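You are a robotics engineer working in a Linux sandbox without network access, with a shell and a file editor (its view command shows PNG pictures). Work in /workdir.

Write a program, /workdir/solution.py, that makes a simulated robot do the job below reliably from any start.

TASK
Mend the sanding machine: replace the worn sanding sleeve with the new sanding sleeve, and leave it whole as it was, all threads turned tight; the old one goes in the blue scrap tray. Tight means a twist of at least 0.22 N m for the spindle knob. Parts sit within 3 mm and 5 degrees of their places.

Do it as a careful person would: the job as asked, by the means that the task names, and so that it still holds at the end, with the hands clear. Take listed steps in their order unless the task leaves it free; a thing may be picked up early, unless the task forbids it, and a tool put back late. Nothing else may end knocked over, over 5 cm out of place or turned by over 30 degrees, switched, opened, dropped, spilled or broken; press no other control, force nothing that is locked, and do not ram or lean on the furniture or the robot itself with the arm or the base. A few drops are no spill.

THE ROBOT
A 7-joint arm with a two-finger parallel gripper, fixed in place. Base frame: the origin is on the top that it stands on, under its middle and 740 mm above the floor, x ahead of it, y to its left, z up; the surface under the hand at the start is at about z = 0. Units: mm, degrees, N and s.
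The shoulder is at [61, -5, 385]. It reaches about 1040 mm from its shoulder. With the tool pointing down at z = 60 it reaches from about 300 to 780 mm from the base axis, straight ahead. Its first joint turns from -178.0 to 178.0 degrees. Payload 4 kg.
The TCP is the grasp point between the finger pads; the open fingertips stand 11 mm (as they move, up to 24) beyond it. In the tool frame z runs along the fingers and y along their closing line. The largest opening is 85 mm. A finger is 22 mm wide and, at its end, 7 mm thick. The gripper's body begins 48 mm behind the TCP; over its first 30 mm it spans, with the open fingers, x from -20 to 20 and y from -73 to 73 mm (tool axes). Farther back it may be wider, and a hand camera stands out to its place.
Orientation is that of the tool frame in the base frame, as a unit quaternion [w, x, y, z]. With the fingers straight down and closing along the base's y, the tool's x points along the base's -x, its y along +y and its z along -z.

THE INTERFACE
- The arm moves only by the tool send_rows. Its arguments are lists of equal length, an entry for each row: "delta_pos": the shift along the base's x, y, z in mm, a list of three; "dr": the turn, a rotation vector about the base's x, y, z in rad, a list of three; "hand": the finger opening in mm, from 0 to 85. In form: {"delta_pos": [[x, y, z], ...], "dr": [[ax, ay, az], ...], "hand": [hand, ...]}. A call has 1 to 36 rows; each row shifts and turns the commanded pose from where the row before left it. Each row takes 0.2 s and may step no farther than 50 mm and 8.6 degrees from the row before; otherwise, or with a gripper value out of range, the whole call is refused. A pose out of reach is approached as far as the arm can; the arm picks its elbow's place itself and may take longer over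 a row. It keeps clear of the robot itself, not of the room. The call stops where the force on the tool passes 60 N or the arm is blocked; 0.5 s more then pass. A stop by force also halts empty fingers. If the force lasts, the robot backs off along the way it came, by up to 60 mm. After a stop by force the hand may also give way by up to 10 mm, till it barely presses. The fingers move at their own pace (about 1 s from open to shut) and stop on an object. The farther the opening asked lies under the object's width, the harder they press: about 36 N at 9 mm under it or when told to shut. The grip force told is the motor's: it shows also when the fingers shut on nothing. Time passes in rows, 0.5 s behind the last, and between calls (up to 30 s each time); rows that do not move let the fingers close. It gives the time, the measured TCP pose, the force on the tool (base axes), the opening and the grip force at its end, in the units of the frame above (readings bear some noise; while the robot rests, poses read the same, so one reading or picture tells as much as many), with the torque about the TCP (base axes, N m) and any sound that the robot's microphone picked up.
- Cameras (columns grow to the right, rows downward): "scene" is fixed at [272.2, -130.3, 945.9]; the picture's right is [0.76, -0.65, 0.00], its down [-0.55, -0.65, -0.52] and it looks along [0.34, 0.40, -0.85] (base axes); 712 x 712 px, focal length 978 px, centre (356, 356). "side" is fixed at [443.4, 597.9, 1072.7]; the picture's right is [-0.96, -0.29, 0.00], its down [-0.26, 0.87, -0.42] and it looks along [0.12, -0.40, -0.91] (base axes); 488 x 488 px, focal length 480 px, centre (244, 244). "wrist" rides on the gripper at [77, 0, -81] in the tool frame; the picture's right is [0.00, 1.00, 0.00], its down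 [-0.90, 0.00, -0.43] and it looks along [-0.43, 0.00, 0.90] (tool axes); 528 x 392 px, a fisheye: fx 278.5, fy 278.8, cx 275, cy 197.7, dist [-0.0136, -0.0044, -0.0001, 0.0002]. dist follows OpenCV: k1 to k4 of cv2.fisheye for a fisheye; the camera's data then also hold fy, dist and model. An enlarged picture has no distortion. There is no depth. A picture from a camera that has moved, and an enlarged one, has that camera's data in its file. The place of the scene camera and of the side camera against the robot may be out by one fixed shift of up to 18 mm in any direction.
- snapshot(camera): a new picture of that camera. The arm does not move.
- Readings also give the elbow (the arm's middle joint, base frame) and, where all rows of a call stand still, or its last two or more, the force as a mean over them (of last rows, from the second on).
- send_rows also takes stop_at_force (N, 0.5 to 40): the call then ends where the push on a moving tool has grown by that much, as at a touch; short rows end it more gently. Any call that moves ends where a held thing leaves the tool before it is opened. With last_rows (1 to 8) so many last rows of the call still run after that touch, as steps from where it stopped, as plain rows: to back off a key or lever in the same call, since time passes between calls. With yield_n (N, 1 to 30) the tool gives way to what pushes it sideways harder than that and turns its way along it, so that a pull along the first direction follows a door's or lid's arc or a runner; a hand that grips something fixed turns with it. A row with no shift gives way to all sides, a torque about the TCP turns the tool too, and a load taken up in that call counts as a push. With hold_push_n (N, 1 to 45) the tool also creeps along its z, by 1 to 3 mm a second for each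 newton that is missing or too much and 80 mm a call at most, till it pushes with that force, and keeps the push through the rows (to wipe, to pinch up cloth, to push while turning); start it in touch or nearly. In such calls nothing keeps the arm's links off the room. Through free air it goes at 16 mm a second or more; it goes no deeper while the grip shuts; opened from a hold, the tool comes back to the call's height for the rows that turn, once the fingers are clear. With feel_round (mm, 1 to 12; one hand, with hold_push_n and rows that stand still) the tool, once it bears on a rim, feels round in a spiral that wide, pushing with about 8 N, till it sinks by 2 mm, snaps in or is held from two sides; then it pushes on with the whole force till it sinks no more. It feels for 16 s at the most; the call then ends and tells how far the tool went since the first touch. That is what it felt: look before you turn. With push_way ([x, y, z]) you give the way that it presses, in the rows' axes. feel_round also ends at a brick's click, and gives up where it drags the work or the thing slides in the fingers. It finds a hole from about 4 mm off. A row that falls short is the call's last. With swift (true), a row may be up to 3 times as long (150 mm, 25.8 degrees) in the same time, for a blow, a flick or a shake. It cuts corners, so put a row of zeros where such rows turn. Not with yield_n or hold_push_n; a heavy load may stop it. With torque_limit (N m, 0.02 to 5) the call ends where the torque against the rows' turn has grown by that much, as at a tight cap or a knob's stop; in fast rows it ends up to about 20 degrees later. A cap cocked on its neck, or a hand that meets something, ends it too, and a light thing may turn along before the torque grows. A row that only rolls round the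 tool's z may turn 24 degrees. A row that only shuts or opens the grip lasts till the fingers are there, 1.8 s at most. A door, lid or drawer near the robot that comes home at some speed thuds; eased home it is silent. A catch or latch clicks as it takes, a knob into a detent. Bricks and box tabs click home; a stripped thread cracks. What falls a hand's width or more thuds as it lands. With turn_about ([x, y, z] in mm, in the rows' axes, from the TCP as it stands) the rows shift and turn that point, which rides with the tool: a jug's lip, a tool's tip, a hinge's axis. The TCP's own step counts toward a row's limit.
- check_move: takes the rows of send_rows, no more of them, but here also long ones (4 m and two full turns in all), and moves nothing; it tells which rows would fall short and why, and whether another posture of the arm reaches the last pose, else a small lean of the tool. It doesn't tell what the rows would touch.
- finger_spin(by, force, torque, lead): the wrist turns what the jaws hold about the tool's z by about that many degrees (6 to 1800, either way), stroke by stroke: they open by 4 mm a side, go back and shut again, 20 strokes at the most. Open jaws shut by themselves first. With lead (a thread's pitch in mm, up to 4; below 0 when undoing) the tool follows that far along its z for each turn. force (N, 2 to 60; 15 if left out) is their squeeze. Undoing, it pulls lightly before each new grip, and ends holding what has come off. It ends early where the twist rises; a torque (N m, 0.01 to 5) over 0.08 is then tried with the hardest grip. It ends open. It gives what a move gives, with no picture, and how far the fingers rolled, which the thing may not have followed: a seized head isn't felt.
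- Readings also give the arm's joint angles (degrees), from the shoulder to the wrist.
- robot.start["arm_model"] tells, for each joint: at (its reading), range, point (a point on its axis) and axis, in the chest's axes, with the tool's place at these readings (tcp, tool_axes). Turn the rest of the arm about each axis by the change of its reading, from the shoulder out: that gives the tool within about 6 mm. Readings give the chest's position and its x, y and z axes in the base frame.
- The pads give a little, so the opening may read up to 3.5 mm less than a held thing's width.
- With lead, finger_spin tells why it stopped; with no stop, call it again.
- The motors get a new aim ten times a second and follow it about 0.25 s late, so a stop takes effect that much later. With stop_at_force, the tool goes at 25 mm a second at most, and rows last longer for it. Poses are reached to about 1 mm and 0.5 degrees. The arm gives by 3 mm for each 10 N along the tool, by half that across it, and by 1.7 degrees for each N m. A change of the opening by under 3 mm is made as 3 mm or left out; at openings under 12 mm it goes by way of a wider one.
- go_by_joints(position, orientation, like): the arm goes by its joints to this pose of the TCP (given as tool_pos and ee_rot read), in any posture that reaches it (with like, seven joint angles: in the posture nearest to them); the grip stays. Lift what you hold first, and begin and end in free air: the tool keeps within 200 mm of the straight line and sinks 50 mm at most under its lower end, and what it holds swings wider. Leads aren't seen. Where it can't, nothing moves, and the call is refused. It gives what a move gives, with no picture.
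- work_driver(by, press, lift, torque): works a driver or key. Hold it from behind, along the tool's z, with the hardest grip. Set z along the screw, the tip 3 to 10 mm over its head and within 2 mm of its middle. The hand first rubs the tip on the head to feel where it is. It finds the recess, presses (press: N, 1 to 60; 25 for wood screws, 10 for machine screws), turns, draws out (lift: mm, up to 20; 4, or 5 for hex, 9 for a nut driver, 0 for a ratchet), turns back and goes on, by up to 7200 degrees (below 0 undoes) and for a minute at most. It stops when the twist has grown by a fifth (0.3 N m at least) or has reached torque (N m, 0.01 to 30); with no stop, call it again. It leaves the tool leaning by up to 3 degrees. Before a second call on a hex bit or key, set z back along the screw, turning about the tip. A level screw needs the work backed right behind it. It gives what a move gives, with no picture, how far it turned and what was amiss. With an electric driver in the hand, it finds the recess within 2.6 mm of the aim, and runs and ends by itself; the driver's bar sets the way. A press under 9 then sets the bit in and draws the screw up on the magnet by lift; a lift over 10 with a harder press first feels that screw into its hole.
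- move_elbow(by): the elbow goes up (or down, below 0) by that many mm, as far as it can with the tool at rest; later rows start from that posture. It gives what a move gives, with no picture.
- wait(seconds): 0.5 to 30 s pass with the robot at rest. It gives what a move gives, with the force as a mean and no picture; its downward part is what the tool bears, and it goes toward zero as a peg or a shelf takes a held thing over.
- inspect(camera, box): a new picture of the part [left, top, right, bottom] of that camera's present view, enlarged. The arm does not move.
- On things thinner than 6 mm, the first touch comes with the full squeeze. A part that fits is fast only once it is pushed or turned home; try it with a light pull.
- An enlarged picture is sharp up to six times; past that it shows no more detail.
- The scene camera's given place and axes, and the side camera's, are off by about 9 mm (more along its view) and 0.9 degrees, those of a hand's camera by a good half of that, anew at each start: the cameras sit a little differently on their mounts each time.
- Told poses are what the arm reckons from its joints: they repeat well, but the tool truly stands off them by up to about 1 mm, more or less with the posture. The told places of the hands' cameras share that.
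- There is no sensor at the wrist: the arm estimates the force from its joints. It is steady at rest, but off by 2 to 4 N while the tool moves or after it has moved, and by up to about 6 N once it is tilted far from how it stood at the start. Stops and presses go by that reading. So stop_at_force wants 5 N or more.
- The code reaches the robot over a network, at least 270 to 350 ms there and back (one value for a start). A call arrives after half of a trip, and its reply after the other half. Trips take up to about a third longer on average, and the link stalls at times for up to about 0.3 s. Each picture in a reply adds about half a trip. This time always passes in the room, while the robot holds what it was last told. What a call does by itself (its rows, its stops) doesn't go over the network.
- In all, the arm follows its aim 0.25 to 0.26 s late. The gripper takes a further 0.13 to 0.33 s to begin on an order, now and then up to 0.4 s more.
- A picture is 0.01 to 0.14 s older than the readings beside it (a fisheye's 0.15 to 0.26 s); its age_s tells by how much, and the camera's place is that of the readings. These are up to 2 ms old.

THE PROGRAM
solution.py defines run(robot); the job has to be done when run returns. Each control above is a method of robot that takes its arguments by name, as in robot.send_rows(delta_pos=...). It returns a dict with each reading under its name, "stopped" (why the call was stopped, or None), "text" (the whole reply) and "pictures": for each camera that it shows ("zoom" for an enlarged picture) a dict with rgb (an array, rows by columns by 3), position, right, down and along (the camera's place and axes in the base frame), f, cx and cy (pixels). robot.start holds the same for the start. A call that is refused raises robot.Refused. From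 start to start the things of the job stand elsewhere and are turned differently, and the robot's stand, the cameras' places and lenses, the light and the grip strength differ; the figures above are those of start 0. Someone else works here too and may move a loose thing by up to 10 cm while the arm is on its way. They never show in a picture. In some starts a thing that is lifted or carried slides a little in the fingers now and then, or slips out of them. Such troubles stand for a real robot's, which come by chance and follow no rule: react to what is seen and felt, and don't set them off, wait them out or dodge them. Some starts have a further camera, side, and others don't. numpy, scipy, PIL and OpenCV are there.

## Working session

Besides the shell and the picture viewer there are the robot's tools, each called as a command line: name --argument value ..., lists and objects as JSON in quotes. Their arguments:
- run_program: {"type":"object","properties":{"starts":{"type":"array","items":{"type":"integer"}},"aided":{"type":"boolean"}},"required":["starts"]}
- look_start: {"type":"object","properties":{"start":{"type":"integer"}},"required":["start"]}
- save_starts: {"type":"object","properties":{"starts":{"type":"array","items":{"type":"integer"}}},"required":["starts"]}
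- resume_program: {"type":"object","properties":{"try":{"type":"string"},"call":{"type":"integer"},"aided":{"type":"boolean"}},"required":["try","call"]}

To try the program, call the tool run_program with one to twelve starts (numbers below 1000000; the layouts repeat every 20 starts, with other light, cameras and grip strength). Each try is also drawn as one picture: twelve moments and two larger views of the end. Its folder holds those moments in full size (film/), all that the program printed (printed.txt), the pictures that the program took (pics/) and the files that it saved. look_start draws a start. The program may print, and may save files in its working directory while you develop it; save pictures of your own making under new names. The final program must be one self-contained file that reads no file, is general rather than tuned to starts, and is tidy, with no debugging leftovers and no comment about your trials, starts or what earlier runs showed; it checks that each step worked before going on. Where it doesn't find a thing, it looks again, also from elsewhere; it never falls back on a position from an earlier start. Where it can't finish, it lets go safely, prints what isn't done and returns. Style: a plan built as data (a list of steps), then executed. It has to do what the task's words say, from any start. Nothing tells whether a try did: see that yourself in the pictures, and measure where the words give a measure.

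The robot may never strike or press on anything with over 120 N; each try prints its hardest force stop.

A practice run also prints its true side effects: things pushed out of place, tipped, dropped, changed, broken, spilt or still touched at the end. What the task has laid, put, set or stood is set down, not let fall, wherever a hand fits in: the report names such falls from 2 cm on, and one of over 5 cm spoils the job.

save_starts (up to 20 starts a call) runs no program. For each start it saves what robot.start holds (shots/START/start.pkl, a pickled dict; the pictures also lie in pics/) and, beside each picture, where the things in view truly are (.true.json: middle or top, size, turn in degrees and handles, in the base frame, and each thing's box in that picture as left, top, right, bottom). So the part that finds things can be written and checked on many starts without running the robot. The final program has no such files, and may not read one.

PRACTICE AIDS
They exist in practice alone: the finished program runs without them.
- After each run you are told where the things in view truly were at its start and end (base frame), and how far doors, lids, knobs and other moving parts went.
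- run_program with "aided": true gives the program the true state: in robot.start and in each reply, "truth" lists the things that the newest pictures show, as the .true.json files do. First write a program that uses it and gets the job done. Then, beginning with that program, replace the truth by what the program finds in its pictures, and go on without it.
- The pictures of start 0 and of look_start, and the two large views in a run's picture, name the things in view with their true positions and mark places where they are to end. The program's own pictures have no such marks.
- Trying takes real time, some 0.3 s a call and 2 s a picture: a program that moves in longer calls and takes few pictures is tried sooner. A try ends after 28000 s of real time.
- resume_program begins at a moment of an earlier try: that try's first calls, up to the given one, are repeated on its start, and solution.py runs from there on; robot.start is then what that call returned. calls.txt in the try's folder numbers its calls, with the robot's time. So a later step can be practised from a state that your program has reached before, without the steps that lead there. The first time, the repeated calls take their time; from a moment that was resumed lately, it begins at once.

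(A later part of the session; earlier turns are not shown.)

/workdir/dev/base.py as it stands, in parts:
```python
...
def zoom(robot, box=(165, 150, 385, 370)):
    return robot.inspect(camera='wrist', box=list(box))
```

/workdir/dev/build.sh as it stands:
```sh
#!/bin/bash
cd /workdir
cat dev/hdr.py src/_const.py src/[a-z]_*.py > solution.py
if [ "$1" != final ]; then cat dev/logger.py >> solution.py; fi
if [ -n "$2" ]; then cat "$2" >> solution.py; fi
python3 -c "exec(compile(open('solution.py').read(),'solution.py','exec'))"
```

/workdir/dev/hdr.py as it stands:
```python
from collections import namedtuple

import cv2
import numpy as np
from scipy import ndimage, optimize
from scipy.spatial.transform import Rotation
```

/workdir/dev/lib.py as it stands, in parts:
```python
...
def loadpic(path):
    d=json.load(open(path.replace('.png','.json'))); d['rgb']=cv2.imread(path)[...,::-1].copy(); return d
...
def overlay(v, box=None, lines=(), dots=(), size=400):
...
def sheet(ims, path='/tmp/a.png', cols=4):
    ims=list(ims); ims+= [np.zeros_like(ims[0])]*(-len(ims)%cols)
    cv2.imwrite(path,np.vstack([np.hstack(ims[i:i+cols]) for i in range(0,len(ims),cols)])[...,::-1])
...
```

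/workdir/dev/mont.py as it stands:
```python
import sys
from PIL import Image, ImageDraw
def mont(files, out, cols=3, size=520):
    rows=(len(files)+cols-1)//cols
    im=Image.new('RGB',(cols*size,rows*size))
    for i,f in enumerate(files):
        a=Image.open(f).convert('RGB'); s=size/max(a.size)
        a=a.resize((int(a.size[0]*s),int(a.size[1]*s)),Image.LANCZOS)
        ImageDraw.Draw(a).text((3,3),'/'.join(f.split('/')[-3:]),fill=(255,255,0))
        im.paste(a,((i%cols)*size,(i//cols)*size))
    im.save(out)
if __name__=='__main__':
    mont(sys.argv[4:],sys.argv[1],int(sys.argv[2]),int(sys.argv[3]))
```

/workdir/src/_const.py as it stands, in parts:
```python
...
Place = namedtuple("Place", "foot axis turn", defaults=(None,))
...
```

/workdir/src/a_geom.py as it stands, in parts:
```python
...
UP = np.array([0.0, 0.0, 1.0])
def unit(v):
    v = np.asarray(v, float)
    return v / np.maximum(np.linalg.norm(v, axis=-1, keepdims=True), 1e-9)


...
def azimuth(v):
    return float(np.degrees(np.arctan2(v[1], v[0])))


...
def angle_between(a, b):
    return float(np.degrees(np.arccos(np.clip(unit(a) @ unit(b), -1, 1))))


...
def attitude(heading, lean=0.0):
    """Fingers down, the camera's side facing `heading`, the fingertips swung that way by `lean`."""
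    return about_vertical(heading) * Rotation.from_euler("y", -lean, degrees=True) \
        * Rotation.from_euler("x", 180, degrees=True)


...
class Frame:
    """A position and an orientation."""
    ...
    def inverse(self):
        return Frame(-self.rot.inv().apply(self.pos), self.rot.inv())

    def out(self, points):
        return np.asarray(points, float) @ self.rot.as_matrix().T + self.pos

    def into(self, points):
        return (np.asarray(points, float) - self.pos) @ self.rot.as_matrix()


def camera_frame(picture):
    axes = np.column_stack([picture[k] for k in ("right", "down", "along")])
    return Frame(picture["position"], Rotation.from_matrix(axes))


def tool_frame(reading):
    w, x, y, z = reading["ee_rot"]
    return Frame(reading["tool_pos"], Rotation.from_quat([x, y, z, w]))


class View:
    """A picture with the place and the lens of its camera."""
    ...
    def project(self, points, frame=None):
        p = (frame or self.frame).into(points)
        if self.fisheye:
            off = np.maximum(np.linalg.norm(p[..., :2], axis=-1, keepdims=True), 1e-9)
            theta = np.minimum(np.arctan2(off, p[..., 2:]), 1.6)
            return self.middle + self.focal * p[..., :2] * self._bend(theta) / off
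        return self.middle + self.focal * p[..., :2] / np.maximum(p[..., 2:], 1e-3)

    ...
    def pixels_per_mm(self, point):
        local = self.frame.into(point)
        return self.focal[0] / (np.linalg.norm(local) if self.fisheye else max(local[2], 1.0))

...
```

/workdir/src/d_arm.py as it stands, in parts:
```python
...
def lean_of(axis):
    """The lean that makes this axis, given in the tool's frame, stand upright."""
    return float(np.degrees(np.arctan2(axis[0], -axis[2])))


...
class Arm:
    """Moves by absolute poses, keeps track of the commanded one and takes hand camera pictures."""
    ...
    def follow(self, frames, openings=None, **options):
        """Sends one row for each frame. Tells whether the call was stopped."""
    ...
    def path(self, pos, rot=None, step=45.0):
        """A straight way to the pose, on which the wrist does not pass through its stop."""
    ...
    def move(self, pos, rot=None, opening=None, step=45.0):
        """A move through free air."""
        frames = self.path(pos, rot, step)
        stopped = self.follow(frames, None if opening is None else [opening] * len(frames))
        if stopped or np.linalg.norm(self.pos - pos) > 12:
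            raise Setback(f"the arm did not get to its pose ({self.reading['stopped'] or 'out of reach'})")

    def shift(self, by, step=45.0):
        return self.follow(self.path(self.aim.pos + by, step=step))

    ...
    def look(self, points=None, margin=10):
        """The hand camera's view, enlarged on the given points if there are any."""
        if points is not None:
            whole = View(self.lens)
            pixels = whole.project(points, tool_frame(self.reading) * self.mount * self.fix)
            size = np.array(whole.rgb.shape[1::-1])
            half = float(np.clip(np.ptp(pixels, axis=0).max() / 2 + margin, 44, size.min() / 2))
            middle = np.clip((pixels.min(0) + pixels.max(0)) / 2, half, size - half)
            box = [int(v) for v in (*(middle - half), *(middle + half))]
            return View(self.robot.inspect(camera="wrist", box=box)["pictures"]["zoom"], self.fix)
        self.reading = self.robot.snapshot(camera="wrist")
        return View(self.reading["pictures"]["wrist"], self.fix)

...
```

View /tmp/m.png

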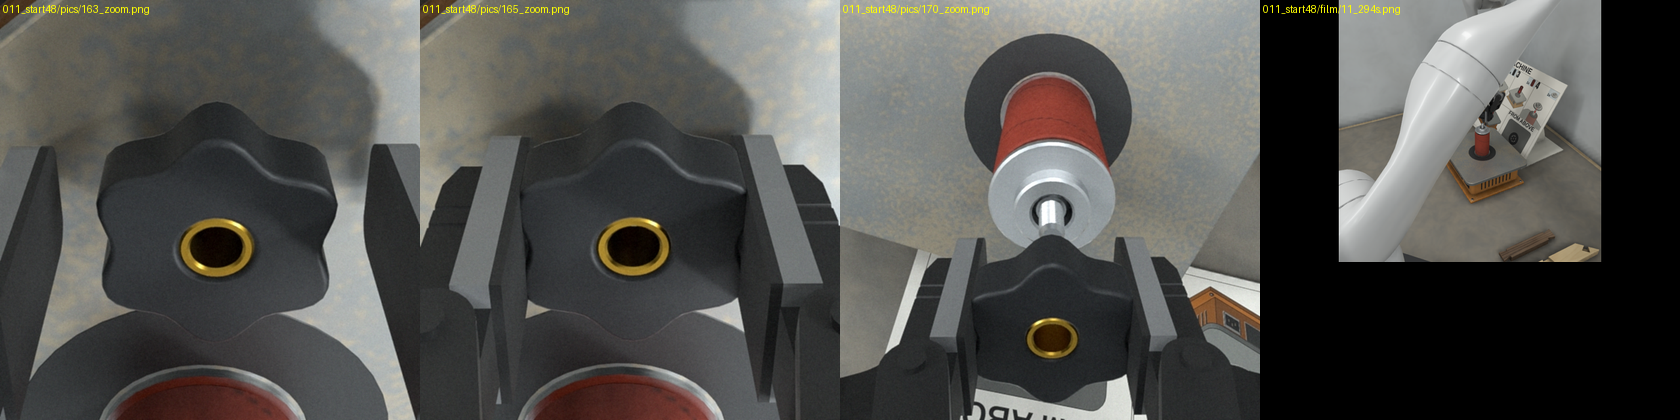

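```bash
cd /workdir && tail -12 runs/011_start48/calls.txt | cut -c1-200; tail -8 runs/011_start40/calls.txt | cut -c1-200; tail -8 runs/011_start40/log.txt | cut -c1-200; cat dev/base.py | head -60
```

```text
127 276.5 s send_rows
128 278.4 s send_rows
129 279.5 s send_rows
130 280.6 s send_rows
131 280.9 s inspect
132 283.0 s send_rows
133 283.4 s inspect
134 285.0 s send_rows
135 291.7 s send_rows
136 292.7 s send_rows
137 293.1 s inspect
138 293.8 s inspect
189 368.8 s inspect
190 370.9 s send_rows
191 371.2 s inspect
192 372.8 s send_rows
193 379.4 s send_rows
194 380.4 s send_rows
195 380.7 s inspect
196 381.2 s inspect
195 insp look<line_up<start_knob
      T spindle knob [594.0, 128.0, 220.0] yaw 102.0 tilt 0
    = measure_hold False hand [[-0.71, 0.44, 27.2], [0.0, 0.0, -1.0], None]
!! start the knob on its thread: the spindle knob sits askew in the fingers
196 insp look<line_up<start_knob
    = measure_hold False hand [[-0.71, 0.44, 27.2], [0.0, 0.0, -1.0], None]
!! start the knob on its thread: the spindle knob sits askew in the fingers
!! Not done: start the knob on its thread; tighten the knob; check the machine
import numpy as np, cv2, pickle, json
from scipy.spatial.transform import Rotation as Rot

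def qrot(q):
    return Rot.from_quat([q[1], q[2], q[3], q[0]])

def down(yaw):
    """tool pointing down; yaw 0: tool x along base -x"""
    return Rot.from_euler('z', yaw, degrees=True) * qrot([0, 0, 1, 0])

class Arm:
    def __init__(self, robot):
        self.r = robot
        self.last = robot.start
        self.p = np.array(robot.start['tool_pos'], float)
        self.R = qrot(robot.start['ee_rot'])
        self.hand = 85.0
    def show(self, tag, o):
        print(tag, '|', o['text'].replace('\n', '; '))
    def rows(self, p=None, R=None, hand=None, step=45, rstep=8.0):
        p = self.p if p is None else np.array(p, float)
        R = self.R if R is None else R
        dp = p - self.p
        dr = (R * self.R.inv()).as_rotvec()
        n = int(max(1, np.ceil(np.linalg.norm(dp) / step), np.ceil(np.degrees(np.linalg.norm(dr)) / rstep)))
        h = self.hand if hand is None else hand
        return [list(dp / n)] * n, [list(dr / n)] * n, [h] * n, p, R
    def move(self, p=None, R=None, hand=None, step=45, rstep=8.0, still=0, **kw):
        d, r, h, p, R = self.rows(p, R, hand, step, rstep)
        d = d + [[0, 0, 0]] * still; r = r + [[0, 0, 0]] * still; h = h + [h[-1]] * still
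        for i in range(0, len(d), 36):
            o = self.r.send_rows(delta_pos=d[i:i+36], dr=r[i:i+36], hand=h[i:i+36], **kw)
            if o['stopped']: break
        self.hand = h[-1]
        self.last = o
        if o['stopped']:
            self.sync(o)
        else:
            self.p, self.R = p, R
        return o
    def sync(self, o):
        self.last = o
        self.p = np.array(o['tool_pos'], float); self.R = qrot(o['ee_rot'])

def truth(o, name):
    for t in o['truth'] if isinstance(o['truth'], list) else o['truth']['things']:
        if t['name'] == name: return t

def brief(tag, o):
    t = o['text']
    keep = [l for l in t.split('\n') if not l.startswith(('chest', 'elbow', 'joints allow', 'ee_rot'))]
    print(tag, '|', '; '.join(keep).replace('tool_pos', 'p').replace('ft_force', 'F').replace('joint angles', 'q').replace('grasp_force', 'g').replace('opening', 'o').replace('time_s', 't').replace('moment', 'M'))

def tr(o, *names):
    for t in o['truth']:
        if any(n in t['name'] for n in names):
            print('   T', t['name'], t.get('centre'), t.get('yaw'), t.get('tilt'))

def quat(R):
    x, y, z, w = R.as_quat()
```

```bash
cd /workdir && cat > dev/x0.py <<'E'

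def xarm(robot, asked=None):
    robot.start = dict(robot.snapshot(camera='wrist'))
    arm = Arm(robot)
    arm.asked = asked if asked is not None else robot.start['opening']
    return arm
def T(o, name):
    return next((t for t in o.get('truth') or [] if name in t['name']), None)
def tell(arm, tag, name):
    v = arm.look(); o = arm.reading; t = T(o, name); tf = tool_frame(o)
    rel = np.round(tf.into(t['centre']), 1).tolist() if t else None
    print(tag, o['time_s'], o['tool_pos'], 'o', o['opening'], 'g', o['grasp_force'], 'F', o['ft_force'], t and (t['centre'], t['yaw'], t['tilt']), 'rel', rel)
    return v
E
cat dev/x0.py > /tmp/x.py; cat >> /tmp/x.py <<'E'
def run(robot):
    arm = xarm(robot, 20.0)
    tell(arm, 'a', 'knob')
    arm.shift(129*UP)
    tell(arm, 'up', 'knob')
    S = np.array([56.4,-523.6,240.])
    fr = arm.path(S, attitude(azimuth(S)+150))
    for i in range(0, len(fr), 7):
        arm.follow(fr[i:i+7]); tell(arm, 'rot', 'knob')
    arm.shift(-9*UP); tell(arm, 'dn', 'knob')
    robot.wait(seconds=10); tell(arm, 'w', 'knob')
E
dev/build.sh final /tmp/x.py
```

```text
(no output)
```

resume_program --try "011_start48" --call 132 --aided true

```text
start 48: the program crashed; ended at 284 s after 1 calls; force stops 0; side effects: bobbin knob is still touched; picture: runs/012_start48/film.png
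truly, at the start (base frame, mm): new sanding sleeve middle [103.0, -237.0, 38.0], turned -179.0 degrees; clamping washer middle [57.0, -523.0, 170.0], turned 135.0 degrees; spindle knob middle [57.0, -523.0, 187.0], turned 135.0 degrees; worn sanding sleeve middle [57.0, -523.0, 124.0], turned 135.0 degrees; bobbin scrap top [275.0, -615.0, 4.0], turned 114.0 degrees
truly, at the end (base frame, mm): new sanding sleeve middle [57.0, -523.0, 124.0], turned 173.0 degrees; clamping washer middle [57.0, -524.0, 170.0], turned 168.0 degrees; spindle knob middle [-18.0, -530.0, 95.0], turned 127.0 degrees; worn sanding sleeve middle [277.0, -614.0, 42.0], turned 153.0 degrees; bobbin scrap top [275.0, -615.0, 4.0], turned 114.0 degrees; sanding machine leaflet middle [39.0, -784.0, 133.0], turned 139.0 degrees; walnut cross rail middle [-131.0, -294.0, 9.0], turned -135.0 degrees; blue scrap tray middle [275.0, -615.0, 18.0], turned 114.0 degrees; long maple rail middle [-191.0, -255.0, 9.0], turned -135.0 degrees; long maple rail middle [-247.0, -198.0, 9.0], turned -135.0 degrees
Traceback (most recent call last):
  File "solution.py", line 1210, in run
    arm = xarm(robot, 20.0)
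  File "solution.py", line 1199, in xarm
    arm = Arm(robot)
  File "solution.py", line 572, in __init__
    self.aim = tool_frame(robot.start)
               ~~~~~~~~~~^^^^^^^^^^^^^
  File "solution.py", line 126, in tool_frame
    w, x, y, z = reading["ee_rot"]
                 ~~~~~~~^^^^^^^^^^
KeyError: 'ee_rot'
```

```bash
cd /workdir && python3 - <<'E'
s=open('src/d_arm.py').read()
s=s.replace('''        self.reading = self.robot.snapshot(camera="wrist")
        return View(self.reading["pictures"]["wrist"], self.fix)''','''        return View(self.robot.snapshot(camera="wrist")["pictures"]["wrist"], self.fix)''')
open('src/d_arm.py','w').write(s)
E
cat > dev/x0.py <<'E'

def xarm(robot, asked=None):
    st = dict(robot.start)
    if 'ee_rot' not in st: st = dict(robot.wait(seconds=0.5))
    st['pictures'] = robot.snapshot(camera='wrist')['pictures']
    robot.start = st
    arm = Arm(robot)
    arm.asked = asked if asked is not None else robot.start['opening']
    return arm
def T(o, name):
    return next((t for t in o.get('truth') or [] if name in t['name']), None)
def tell(arm, tag, name):
    s = arm.robot.snapshot(camera='wrist'); o = arm.reading; t = T(s, name); tf = tool_frame(o)
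    rel = np.round(tf.into(t['centre']), 1).tolist() if t else None
    print(tag, o['time_s'], o['tool_pos'], 'o', o['opening'], 'g', o['grasp_force'], 'F', o['ft_force'], t and (t['centre'], t['yaw'], t['tilt']), 'rel', rel)
    return s
E
cat dev/x0.py > /tmp/x.py; cat >> /tmp/x.py <<'E'
def run(robot):
    arm = xarm(robot, 20.0)
    tell(arm, 'a', 'knob')
    arm.shift(129*UP)
    tell(arm, 'up', 'knob')
    S = np.array([56.4,-523.6,240.])
    fr = arm.path(S, attitude(azimuth(S)+150))
    for i in range(0, len(fr), 7):
        arm.follow(fr[i:i+7]); tell(arm, 'rot', 'knob')
    arm.shift(-9*UP); tell(arm, 'dn', 'knob')
    robot.wait(seconds=10); tell(arm, 'w', 'knob')
E
dev/build.sh final /tmp/x.py
```

```text
(no output)
```

resume_program --try "011_start48" --call 132 --aided true

```text
start 48: the program ran to its end; ended at 312 s after 18 calls; force stops 0; side effects: bobbin knob is still touched; picture: runs/013_start48/film.png
truly, at the start (base frame, mm): new sanding sleeve middle [103.0, -237.0, 38.0], turned -179.0 degrees; clamping washer middle [57.0, -523.0, 170.0], turned 135.0 degrees; spindle knob middle [57.0, -523.0, 187.0], turned 135.0 degrees; worn sanding sleeve middle [57.0, -523.0, 124.0], turned 135.0 degrees; bobbin scrap top [275.0, -615.0, 4.0], turned 114.0 degrees
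truly, at the end (base frame, mm): new sanding sleeve middle [57.0, -523.0, 124.0], turned 173.0 degrees; clamping washer middle [57.0, -524.0, 170.0], turned 168.0 degrees; spindle knob middle [57.0, -525.0, 215.0], turned 6.0 degrees; worn sanding sleeve middle [277.0, -614.0, 42.0], turned 153.0 degrees; bobbin scrap top [275.0, -615.0, 4.0], turned 114.0 degrees; sanding machine leaflet middle [39.0, -784.0, 133.0], turned 139.0 degrees; blue scrap tray middle [275.0, -615.0, 18.0], turned 114.0 degrees; walnut cross rail middle [-131.0, -294.0, 9.0], turned -135.0 degrees; long maple rail middle [-191.0, -255.0, 9.0], turned -135.0 degrees
a 283.0 [-18.6, -530.1, 111.0] o 35.2 g 43.3 F [-2.6, -0.9, 1.7] ([-18.0, -530.0, 95.0], 127.0, 1) rel [-0.6, 0.0, 16.0]
up 285.6 [-18.7, -530.1, 240.6] o 35.2 g 42.8 F [0.2, 1.6, -1.2] ([-18.0, -530.0, 224.0], 127.0, 1) rel [-0.7, 0.0, 16.6]
rot 288.4 [-0.9, -528.6, 240.4] o 35.2 g 42.5 F [-0.3, -0.5, 1.2] ([0.0, -528.0, 224.0], -176.0, 1) rel [-0.9, -0.6, 16.4]
rot 291.1 [17.5, -527.3, 240.0] o 35.2 g 42.7 F [0.3, 0.4, 0.8] ([18.0, -527.0, 224.0], -118.0, 1) rel [0.0, -0.6, 16.0]
rot 294.0 [35.6, -526.5, 240.4] o 35.2 g 42.5 F [-0.4, 0.8, -0.5] ([36.0, -526.0, 224.0], -60.0, 1) rel [0.5, -0.5, 16.4]
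rot 296.8 [54.7, -524.9, 240.4] o 35.2 g 43.2 F [-1.6, 0.0, -0.1] ([55.0, -525.0, 224.0], -2.0, 0) rel [0.1, 0.3, 16.4]
rot 298.4 [56.7, -523.9, 240.3] o 35.2 g 42.8 F [-1.8, 0.5, -0.6] ([57.0, -524.0, 225.0], 6.0, 0) rel [0.1, 0.3, 15.3]
dn 300.0 [56.4, -524.6, 231.2] o 35.2 g 42.9 F [-2.2, 0.1, 0.3] ([57.0, -525.0, 215.0], 6.0, 0) rel [-0.1, 0.7, 16.2]
w 300.0 [56.4, -524.6, 231.2] o 35.2 g 42.9 F [-2.2, 0.1, 0.3] ([57.0, -525.0, 215.0], 6.0, 0) rel [-0.1, 0.7, 16.2]
```

```bash
cd /workdir && cat dev/x0.py > /tmp/x.py; cat >> /tmp/x.py <<'E'
def run(robot):
    arm = xarm(robot, 20.0)
    arm.shift(129*UP)
    tell(arm, 'up', 'knob')
    S = np.array([56.4,-523.6,240.])
    P = np.array([-18.6,-530,240.])
    for k in range(3):
        arm.move(S, attitude(azimuth(S)+150)); tell(arm, 'rot', 'knob')
        arm.shift(-9*UP); tell(arm, 'dn', 'knob')
        arm.shift(9*UP)
        arm.move(P, attitude(azimuth(P)-81)); tell(arm, 'back', 'knob')
E
dev/build.sh final /tmp/x.py
```

```text
(no output)
```

resume_program --try "011_start48" --call 132 --aided true

```text
start 48: the program ran to its end; ended at 337 s after 24 calls; force stops 0; side effects: bobbin knob is still touched; picture: runs/014_start48/film.png
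truly, at the start (base frame, mm): new sanding sleeve middle [103.0, -237.0, 38.0], turned -179.0 degrees; clamping washer middle [57.0, -523.0, 170.0], turned 135.0 degrees; spindle knob middle [57.0, -523.0, 187.0], turned 135.0 degrees; worn sanding sleeve middle [57.0, -523.0, 124.0], turned 135.0 degrees; bobbin scrap top [275.0, -615.0, 4.0], turned 114.0 degrees
truly, at the end (base frame, mm): new sanding sleeve middle [57.0, -523.0, 124.0], turned 173.0 degrees; clamping washer middle [57.0, -524.0, 170.0], turned 168.0 degrees; spindle knob middle [-18.0, -530.0, 227.0], turned 127.0 degrees; worn sanding sleeve middle [277.0, -614.0, 42.0], turned 153.0 degrees; bobbin scrap top [275.0, -615.0, 4.0], turned 114.0 degrees; sanding machine leaflet middle [39.0, -784.0, 133.0], turned 139.0 degrees; walnut cross rail middle [-131.0, -294.0, 9.0], turned -135.0 degrees; blue scrap tray middle [275.0, -615.0, 18.0], turned 114.0 degrees; long maple rail middle [-191.0, -255.0, 9.0], turned -135.0 degrees
up 285.0 [-18.7, -530.1, 240.4] o 35.2 g 42.6 F [0.4, -0.7, -1.0] ([-18.0, -530.0, 224.0], 127.0, 1) rel [-0.7, 0.0, 16.4]
rot 292.2 [56.3, -524.5, 240.0] o 35.2 g 42.5 F [0.1, 0.0, 2.7] ([57.0, -524.0, 224.0], 6.0, 1) rel [0.7, 0.5, 16.0]
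dn 293.9 [57.6, -524.2, 230.9] o 35.2 g 42.7 F [-0.1, 0.5, 1.1] ([57.0, -524.0, 216.0], 6.0, 1) rel [-0.1, -0.6, 14.9]
back 302.2 [-18.5, -530.9, 240.0] o 35.2 g 43.0 F [-1.8, 0.0, 0.6] ([-18.0, -530.0, 224.0], 127.0, 1) rel [-0.7, 0.9, 16.0]
rot 309.3 [56.7, -524.5, 240.7] o 35.2 g 43.1 F [-0.4, 1.0, 1.9] ([57.0, -524.0, 224.0], 6.0, 0) rel [0.6, 0.0, 16.7]
dn 310.9 [56.5, -524.3, 230.8] o 35.2 g 42.5 F [-0.5, 1.5, 1.6] ([56.0, -524.0, 215.0], 6.0, 0) rel [0.1, -0.6, 15.8]
back 319.1 [-18.5, -530.1, 239.8] o 35.2 g 43.3 F [-0.3, 0.3, -1.3] ([-18.0, -530.0, 226.0], 127.0, 0) rel [-0.5, -0.0, 13.8]
rot 326.3 [56.8, -524.4, 240.1] o 35.2 g 42.9 F [-1.5, 0.8, 0.6] ([57.0, -524.0, 227.0], 6.0, 0) rel [0.5, 0.0, 13.1]
dn 327.9 [56.8, -524.4, 231.0] o 35.2 g 42.6 F [-1.0, 0.0, 1.2] ([57.0, -524.0, 218.0], 6.0, 0) rel [0.5, 0.0, 13.0]
back 336.4 [-18.7, -530.0, 240.3] o 35.2 g 42.2 F [-0.6, -0.9, 2.9] ([-18.0, -530.0, 227.0], 127.0, 0) rel [-0.7, -0.0, 13.3]
```

```bash
cd /workdir && ls runs/011_start40/pics | grep png | tr '\n' ' '; python3 - <<'E'
import glob,subprocess
f=sorted(glob.glob('runs/011_start40/pics/*zoom.png')); g=sorted(glob.glob('runs/011_start48/pics/*zoom.png'))
subprocess.run(['python3','dev/mont.py','/tmp/m.png','3','520',f[10],f[11],f[12],g[10],g[11],g[16]])
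E
```

```text
000_scene.png 000_side.png 000_wrist.png 003_wrist.png 005_wrist.png 008_zoom.png 010_zoom.png 013_zoom.png 015_zoom.png 019_zoom.png 062_zoom.png 066_zoom.png 081_zoom.png 098_wrist.png 104_wrist.png 108_zoom.png 113_zoom.png 115_zoom.png 119_zoom.png 132_zoom.png 143_zoom.png 153_zoom.png 163_zoom.png 172_zoom.png 184_zoom.png 193_zoom.png 196_zoom.png 202_zoom.png 204_zoom.png 208_zoom.png 217_zoom.png 220_zoom.png 225_zoom.png 227_zoom.png 232_zoom.png 233_zoom.png 
```

View /tmp/m.png

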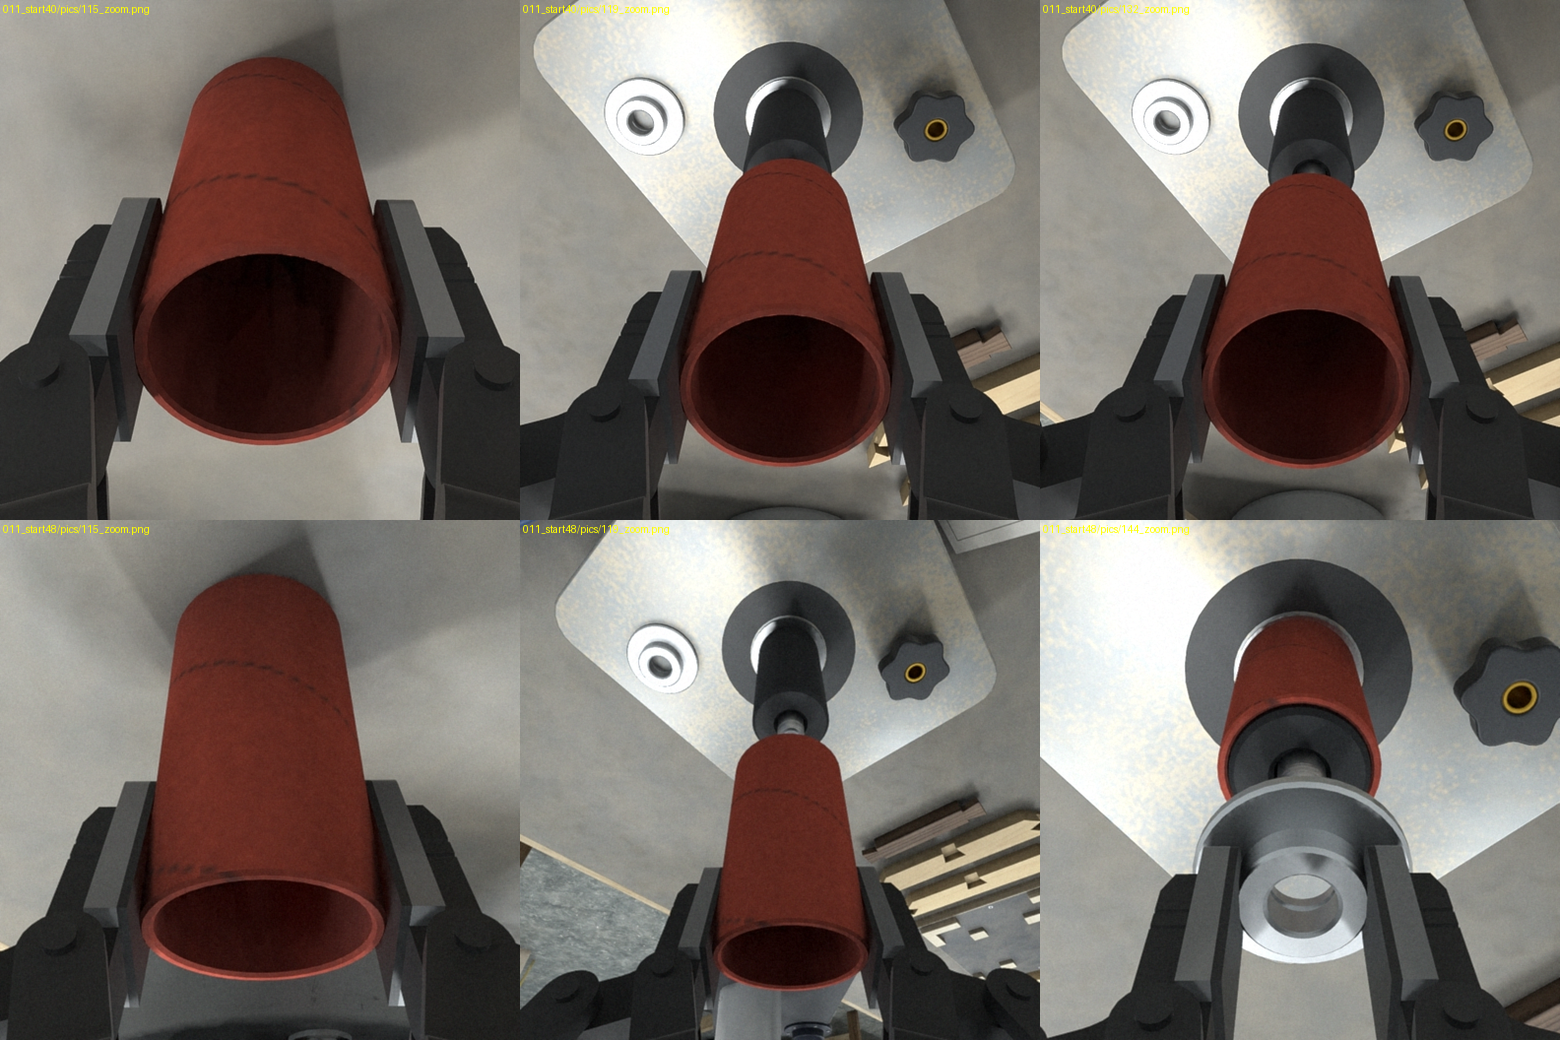

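```bash
cd /workdir && cat runs/011_start40/pics/115_zoom.json; echo; grep -n "calibrate" runs/011_start40/log.txt | tail -1; python3 - <<'E'
import glob,subprocess
f=sorted(glob.glob('runs/011_start40/pics/*zoom.png')); g=sorted(glob.glob('runs/011_start48/pics/*zoom.png'))
subprocess.run(['python3','dev/mont.py','/tmp/m.png','3','520',f[22],f[23],f[27],g[15],g[16],f[28]])
E
```

```text
{"position": [398.8, 220.1, 150.0], "right": [0.496, -0.8683, -0.0012], "down": [-0.7847, -0.4489, 0.4275], "along": [-0.3718, -0.2111, -0.904], "f": 624.5, "cx": 280.1, "cy": 115.2, "age_s": 0.18}
28:    = calibrate [[[0.73, -0.18, 2.82], [-0.14, 0.41, 0.07]], [593.59, 126.71, 0.09], 0.23]
```

View /tmp/m.png

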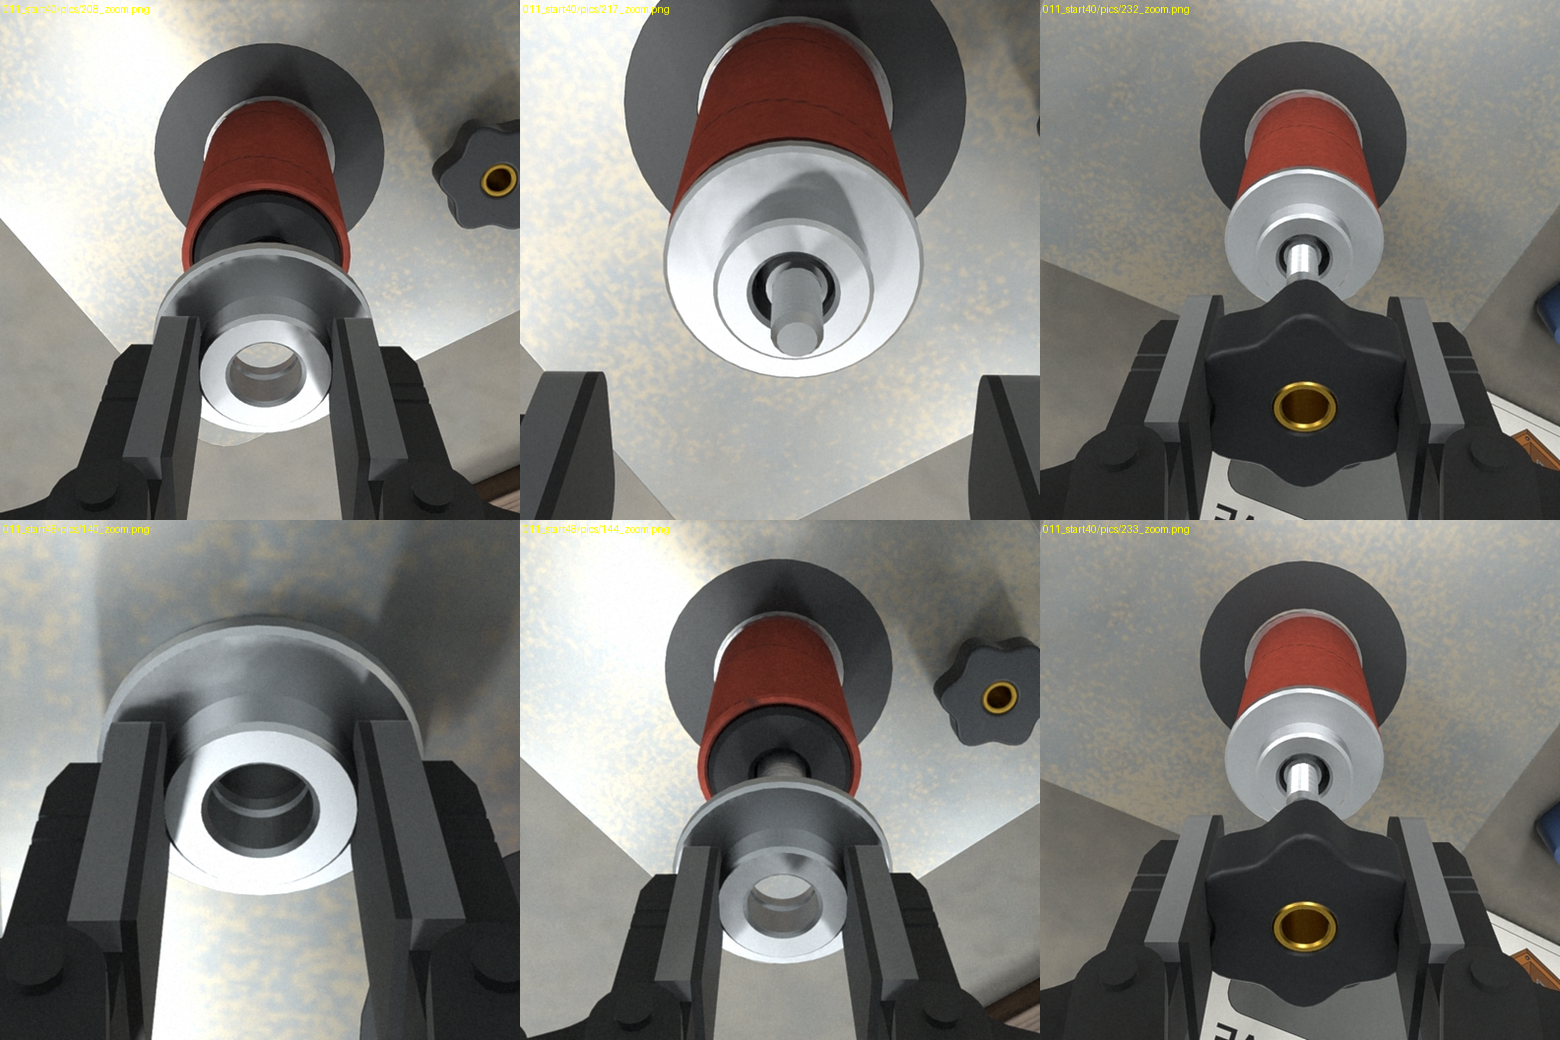

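```bash
cd /workdir && cat > /tmp/new.py <<'E'
class Edges:
    """Rates how plainly a picture shows edges along given curves."""

    def __init__(self, view, near, blur):
        blur = max(0.7, blur * view.pixels_per_mm(near))
        image = np.log(cv2.GaussianBlur(view.rgb, (0, 0), blur) + 20)
        self.view = view
        self.slopes = [cv2.Sobel(image, cv2.CV_32F, *order) * blur / 3 for order in ((1, 0), (0, 1))]

    def rate(self, points, tangents):
        """The evidence, up to 1, for each curve. The last axis but one runs along the curves."""
        pixels = self.view.project(points)
        way = unit(self.view.project(points + 0.1 * tangents) - pixels).reshape(-1, points.shape[-2], 2)
        where = pixels.reshape(way.shape).astype(np.float32)
        gx, gy = (np.concatenate([cv2.remap(slope, where[i:i + 30000], None, cv2.INTER_LINEAR)
                                  for i in range(0, len(where), 30000)]) for slope in self.slopes)
        across = np.linalg.norm(gx * way[..., 1:] - gy * way[..., :1], axis=-1)
        along = np.linalg.norm(gx * way[..., :1] + gy * way[..., 1:], axis=-1)
        excess = across - 1.5 * along
        return np.maximum(excess / (np.abs(excess) + 0.12), -0.2).mean(-1).reshape(points.shape[:-2])


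def rim_points(rims):
    """Points and tangents on rims (radius, height, first and last azimuth, lobe), in the part's own frame."""
    def curve(shift):
        pieces = []
        for radius, height, first, last, lobe in rims:
            t = np.radians(np.linspace(first, last, 24, endpoint=False) + (last - first) / 48) + shift
            r = radius + lobe * np.cos(6 * t)
            pieces.append(np.column_stack([r * np.cos(t), r * np.sin(t), np.full(len(t), height)]))
        return np.vstack(pieces)
    return curve(0), unit(curve(1e-3) - curve(0))


def fit_held(view, rims, tool, in_hand):
    """Finds a held part by its rims, near the place `in_hand` in the tool's frame: its place there and the evidence."""
    points, tangents = rim_points(rims)
    side = unit(np.cross(in_hand.axis, [1, 0, 0]))
    own = np.column_stack([np.cross(side, in_hand.axis), side, in_hand.axis])
    pivot = np.array([0, 0, rims[0][1]])
    start = in_hand.foot + own @ pivot
    ray = unit(start - tool.into(view.frame.pos))
    basis = np.array([np.cross([0, 1, 0], ray), [0, 1, 0], ray])

    def poses(x):
        turn = Rotation.from_rotvec(np.column_stack([x[:, 4], x[:, 3], 0 * x[:, 3]]), degrees=True).as_matrix() @ own
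        return start + x[:, :3] @ basis - turn @ pivot, turn

    def rate(edges, x):
        feet, turn = poses(x)
        turn = np.swapaxes(tool.rot.as_matrix() @ turn, 1, 2)
        return edges.rate(tool.out(feet)[:, None] + points @ turn, tangents @ turn) - 2e-4 * np.abs(x).sum(1)

    grid = np.array(np.meshgrid(np.arange(-12, 12.1, 0.75), (-0.8, 0, 0.8), np.arange(-12, 12.1, 4),
                                np.arange(-20, 20.1, 4), 0)).reshape(5, -1).T
    coarse, fine = (Edges(view, tool.out(start), blur) for blur in (0.5, 0.15))
    steps = np.vstack([np.zeros(5), np.diag([0.3, 0.3, 1.5, 1.5, 0.7])])
    fits = []
    for x in grid[np.argsort(-rate(coarse, grid))[:4]]:
        for edges in (coarse, fine):
            best = optimize.minimize(lambda x: -rate(edges, x[None])[0], x, method="Nelder-Mead",
                                     options={"initial_simplex": x + steps, "xatol": 0.03, "fatol": 1e-3})
            x = best.x
        fits.append(best)
    best = min(fits, key=lambda fit: fit.fun)
    feet, turn = poses(best.x[None])
    return Place(feet[0], turn[0][:, 2]), float(-best.fun)
E
cat > dev/t3.py <<'E'
exec(open('/workdir/dev/lib.py').read()); exec(open('/tmp/new.py').read())
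import re
RIMS={'sleeve':((20.3,76,-70,70,0),(22,76,105,255,0),(22,0,-60,60,0)),
 'washer':((12.7,11.7,-180,180,0),(7.6,11.7,-180,180,0),(21.7,3.7,-50,50,0),(22,0.3,-50,50,0)),
 'knob':((5.75,21.6,-180,180,0),(18.8,20.8,130,230,1.7),(18.8,8,-35,35,1.7))}
def fixof(run):
    l=[l for l in open(run+'/log.txt') if 'calibrate' in l][-1]; a=eval(l.split('calibrate')[1])
    return Frame(a[0][0],Rotation.from_rotvec(a[0][1],degrees=True))
def mountof(run):
    c=camera_frame(json.load(open(run+'/pics/000_wrist.json'))); return c
cases=[('40',[115,119,132,143,153,163,172,184],'sleeve',68.3,0),('48',[115,119],'sleeve',68.1,-20),('40',[204,208],'washer',28.7,0),('48',[140,144],'washer',29.1,0),('40',[227,232],'knob',27.2,0),('48',[165,170],'knob',26.8,0)]
ims=[]
for st,ns,part,g,lean in cases:
    run='runs/011_start'+st; fix=fixof(run)
    mount=Frame([77,0,-81],Rotation.from_matrix(np.array([[0,1,0],[-.902,0,-.4317],[-.4317,0,.902]]).T))
    for n in ns:
        v=View(loadpic(f'{run}/pics/{n:03d}_zoom.png'),fix); tool=v.told*mount.inverse()
        ax=attitude(0,lean).inv().apply(UP); t=time.time()
        pl,sc=fit_held(v,RIMS[part],tool,Place(-g*ax,ax))
        h={'sleeve':38,'washer':6,'knob':11}[part]; A=tool.rot.apply(pl.axis)
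        print(st,n,part,'foot',pl.foot,'pitch',round(lean_of(pl.axis),1),'mid',tool.out(pl.foot+h*pl.axis),'tilt',round(angle_between(A,UP),1),round(sc,2),round(time.time()-t,1))
        side=unit(np.cross(pl.axis,[1,0,0])); own=np.column_stack([np.cross(side,pl.axis),side,pl.axis])
        px=v.project(tool.out(pl.foot+rim_points(RIMS[part])[0]@own.T))
        if n in (115,132,204,144,227,170): ims.append(overlay(v,(*(px.min(0)-25),*(px.max(0)+25)),dots=[px],size=420))
sheet(ims,'/tmp/a.png',4)
E
python3 dev/t3.py
```

```text
40 115 sleeve foot [-2.15 -0.09 71.75] pitch -1.0 mid [329.9  180.85  34.87] tilt 1.3 0.73 0.3
40 119 sleeve foot [-2.02  0.49 71.45] pitch -1.0 mid [595.58 127.41 240.56] tilt 0.6 0.73 0.2
40 132 sleeve foot [-5.6  -0.09 71.94] pitch 2.2 mid [594.09 127.92 242.12] tilt 5.2 0.71 0.3
40 143 sleeve foot [-8.32  0.37 74.11] pitch 3.9 mid [595.07 128.03 239.27] tilt 4.0 0.7 0.2
40 153 sleeve foot [-9.79  0.12 71.84] pitch 6.7 mid [595.28 128.05 241.9 ] tilt 4.4 0.7 0.2
40 163 sleeve foot [-12.18   0.35  70.35] pitch 10.0 mid [595.38 127.98 243.07] tilt 5.1 0.69 0.2
40 172 sleeve foot [-14.92   0.43  69.27] pitch 13.1 mid [595.33 127.79 243.  ] tilt 4.8 0.67 0.2
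40 184 sleeve foot [-15.73   0.45  66.49] pitch 15.6 mid [596.28 128.2  244.39] tilt 3.6 0.74 0.2
48 115 sleeve foot [22.59 -0.2  65.11] pitch -20.3 mid [ 101.69 -236.26   37.63] tilt 0.7 0.71 0.2
48 119 sleeve foot [23.31 -0.15 67.66] pitch -22.0 mid [  58.16 -519.5   239.44] tilt 2.7 0.74 0.2
40 204 washer foot [-3.21 -0.16 31.12] pitch 1.1 mid [576.69 203.05  87.99] tilt 1.2 0.66 0.3
40 208 washer foot [-3.47 -0.25 33.52] pitch 2.8 mid [594.45 127.44 204.49] tilt 3.0 0.65 0.3
48 140 washer foot [-2.72  0.56 32.15] pitch -0.4 mid [ 132.58 -512.03   87.11] tilt 2.4 0.62 0.3
48 144 washer foot [-2.36  0.12 31.31] pitch 0.8 mid [  56.69 -521.02  209.6 ] tilt 1.0 0.67 0.3
40 227 knob foot [-6.59  0.15 32.44] pitch 4.9 mid [610.24  57.46  90.34] tilt 5.0 0.61 0.2
40 232 knob foot [-6.24  0.   26.97] pitch 3.4 mid [598.98 125.34 215.04] tilt 3.1 0.84 0.2
48 165 knob foot [-6.33 -0.14 32.07] pitch 3.4 mid [ -13.05 -529.29   90.25] tilt 3.5 0.68 0.2
48 170 knob foot [-6.7   0.11 23.32] pitch 3.2 mid [  54.34 -526.65  218.43] tilt 3.4 0.84 0.2
```

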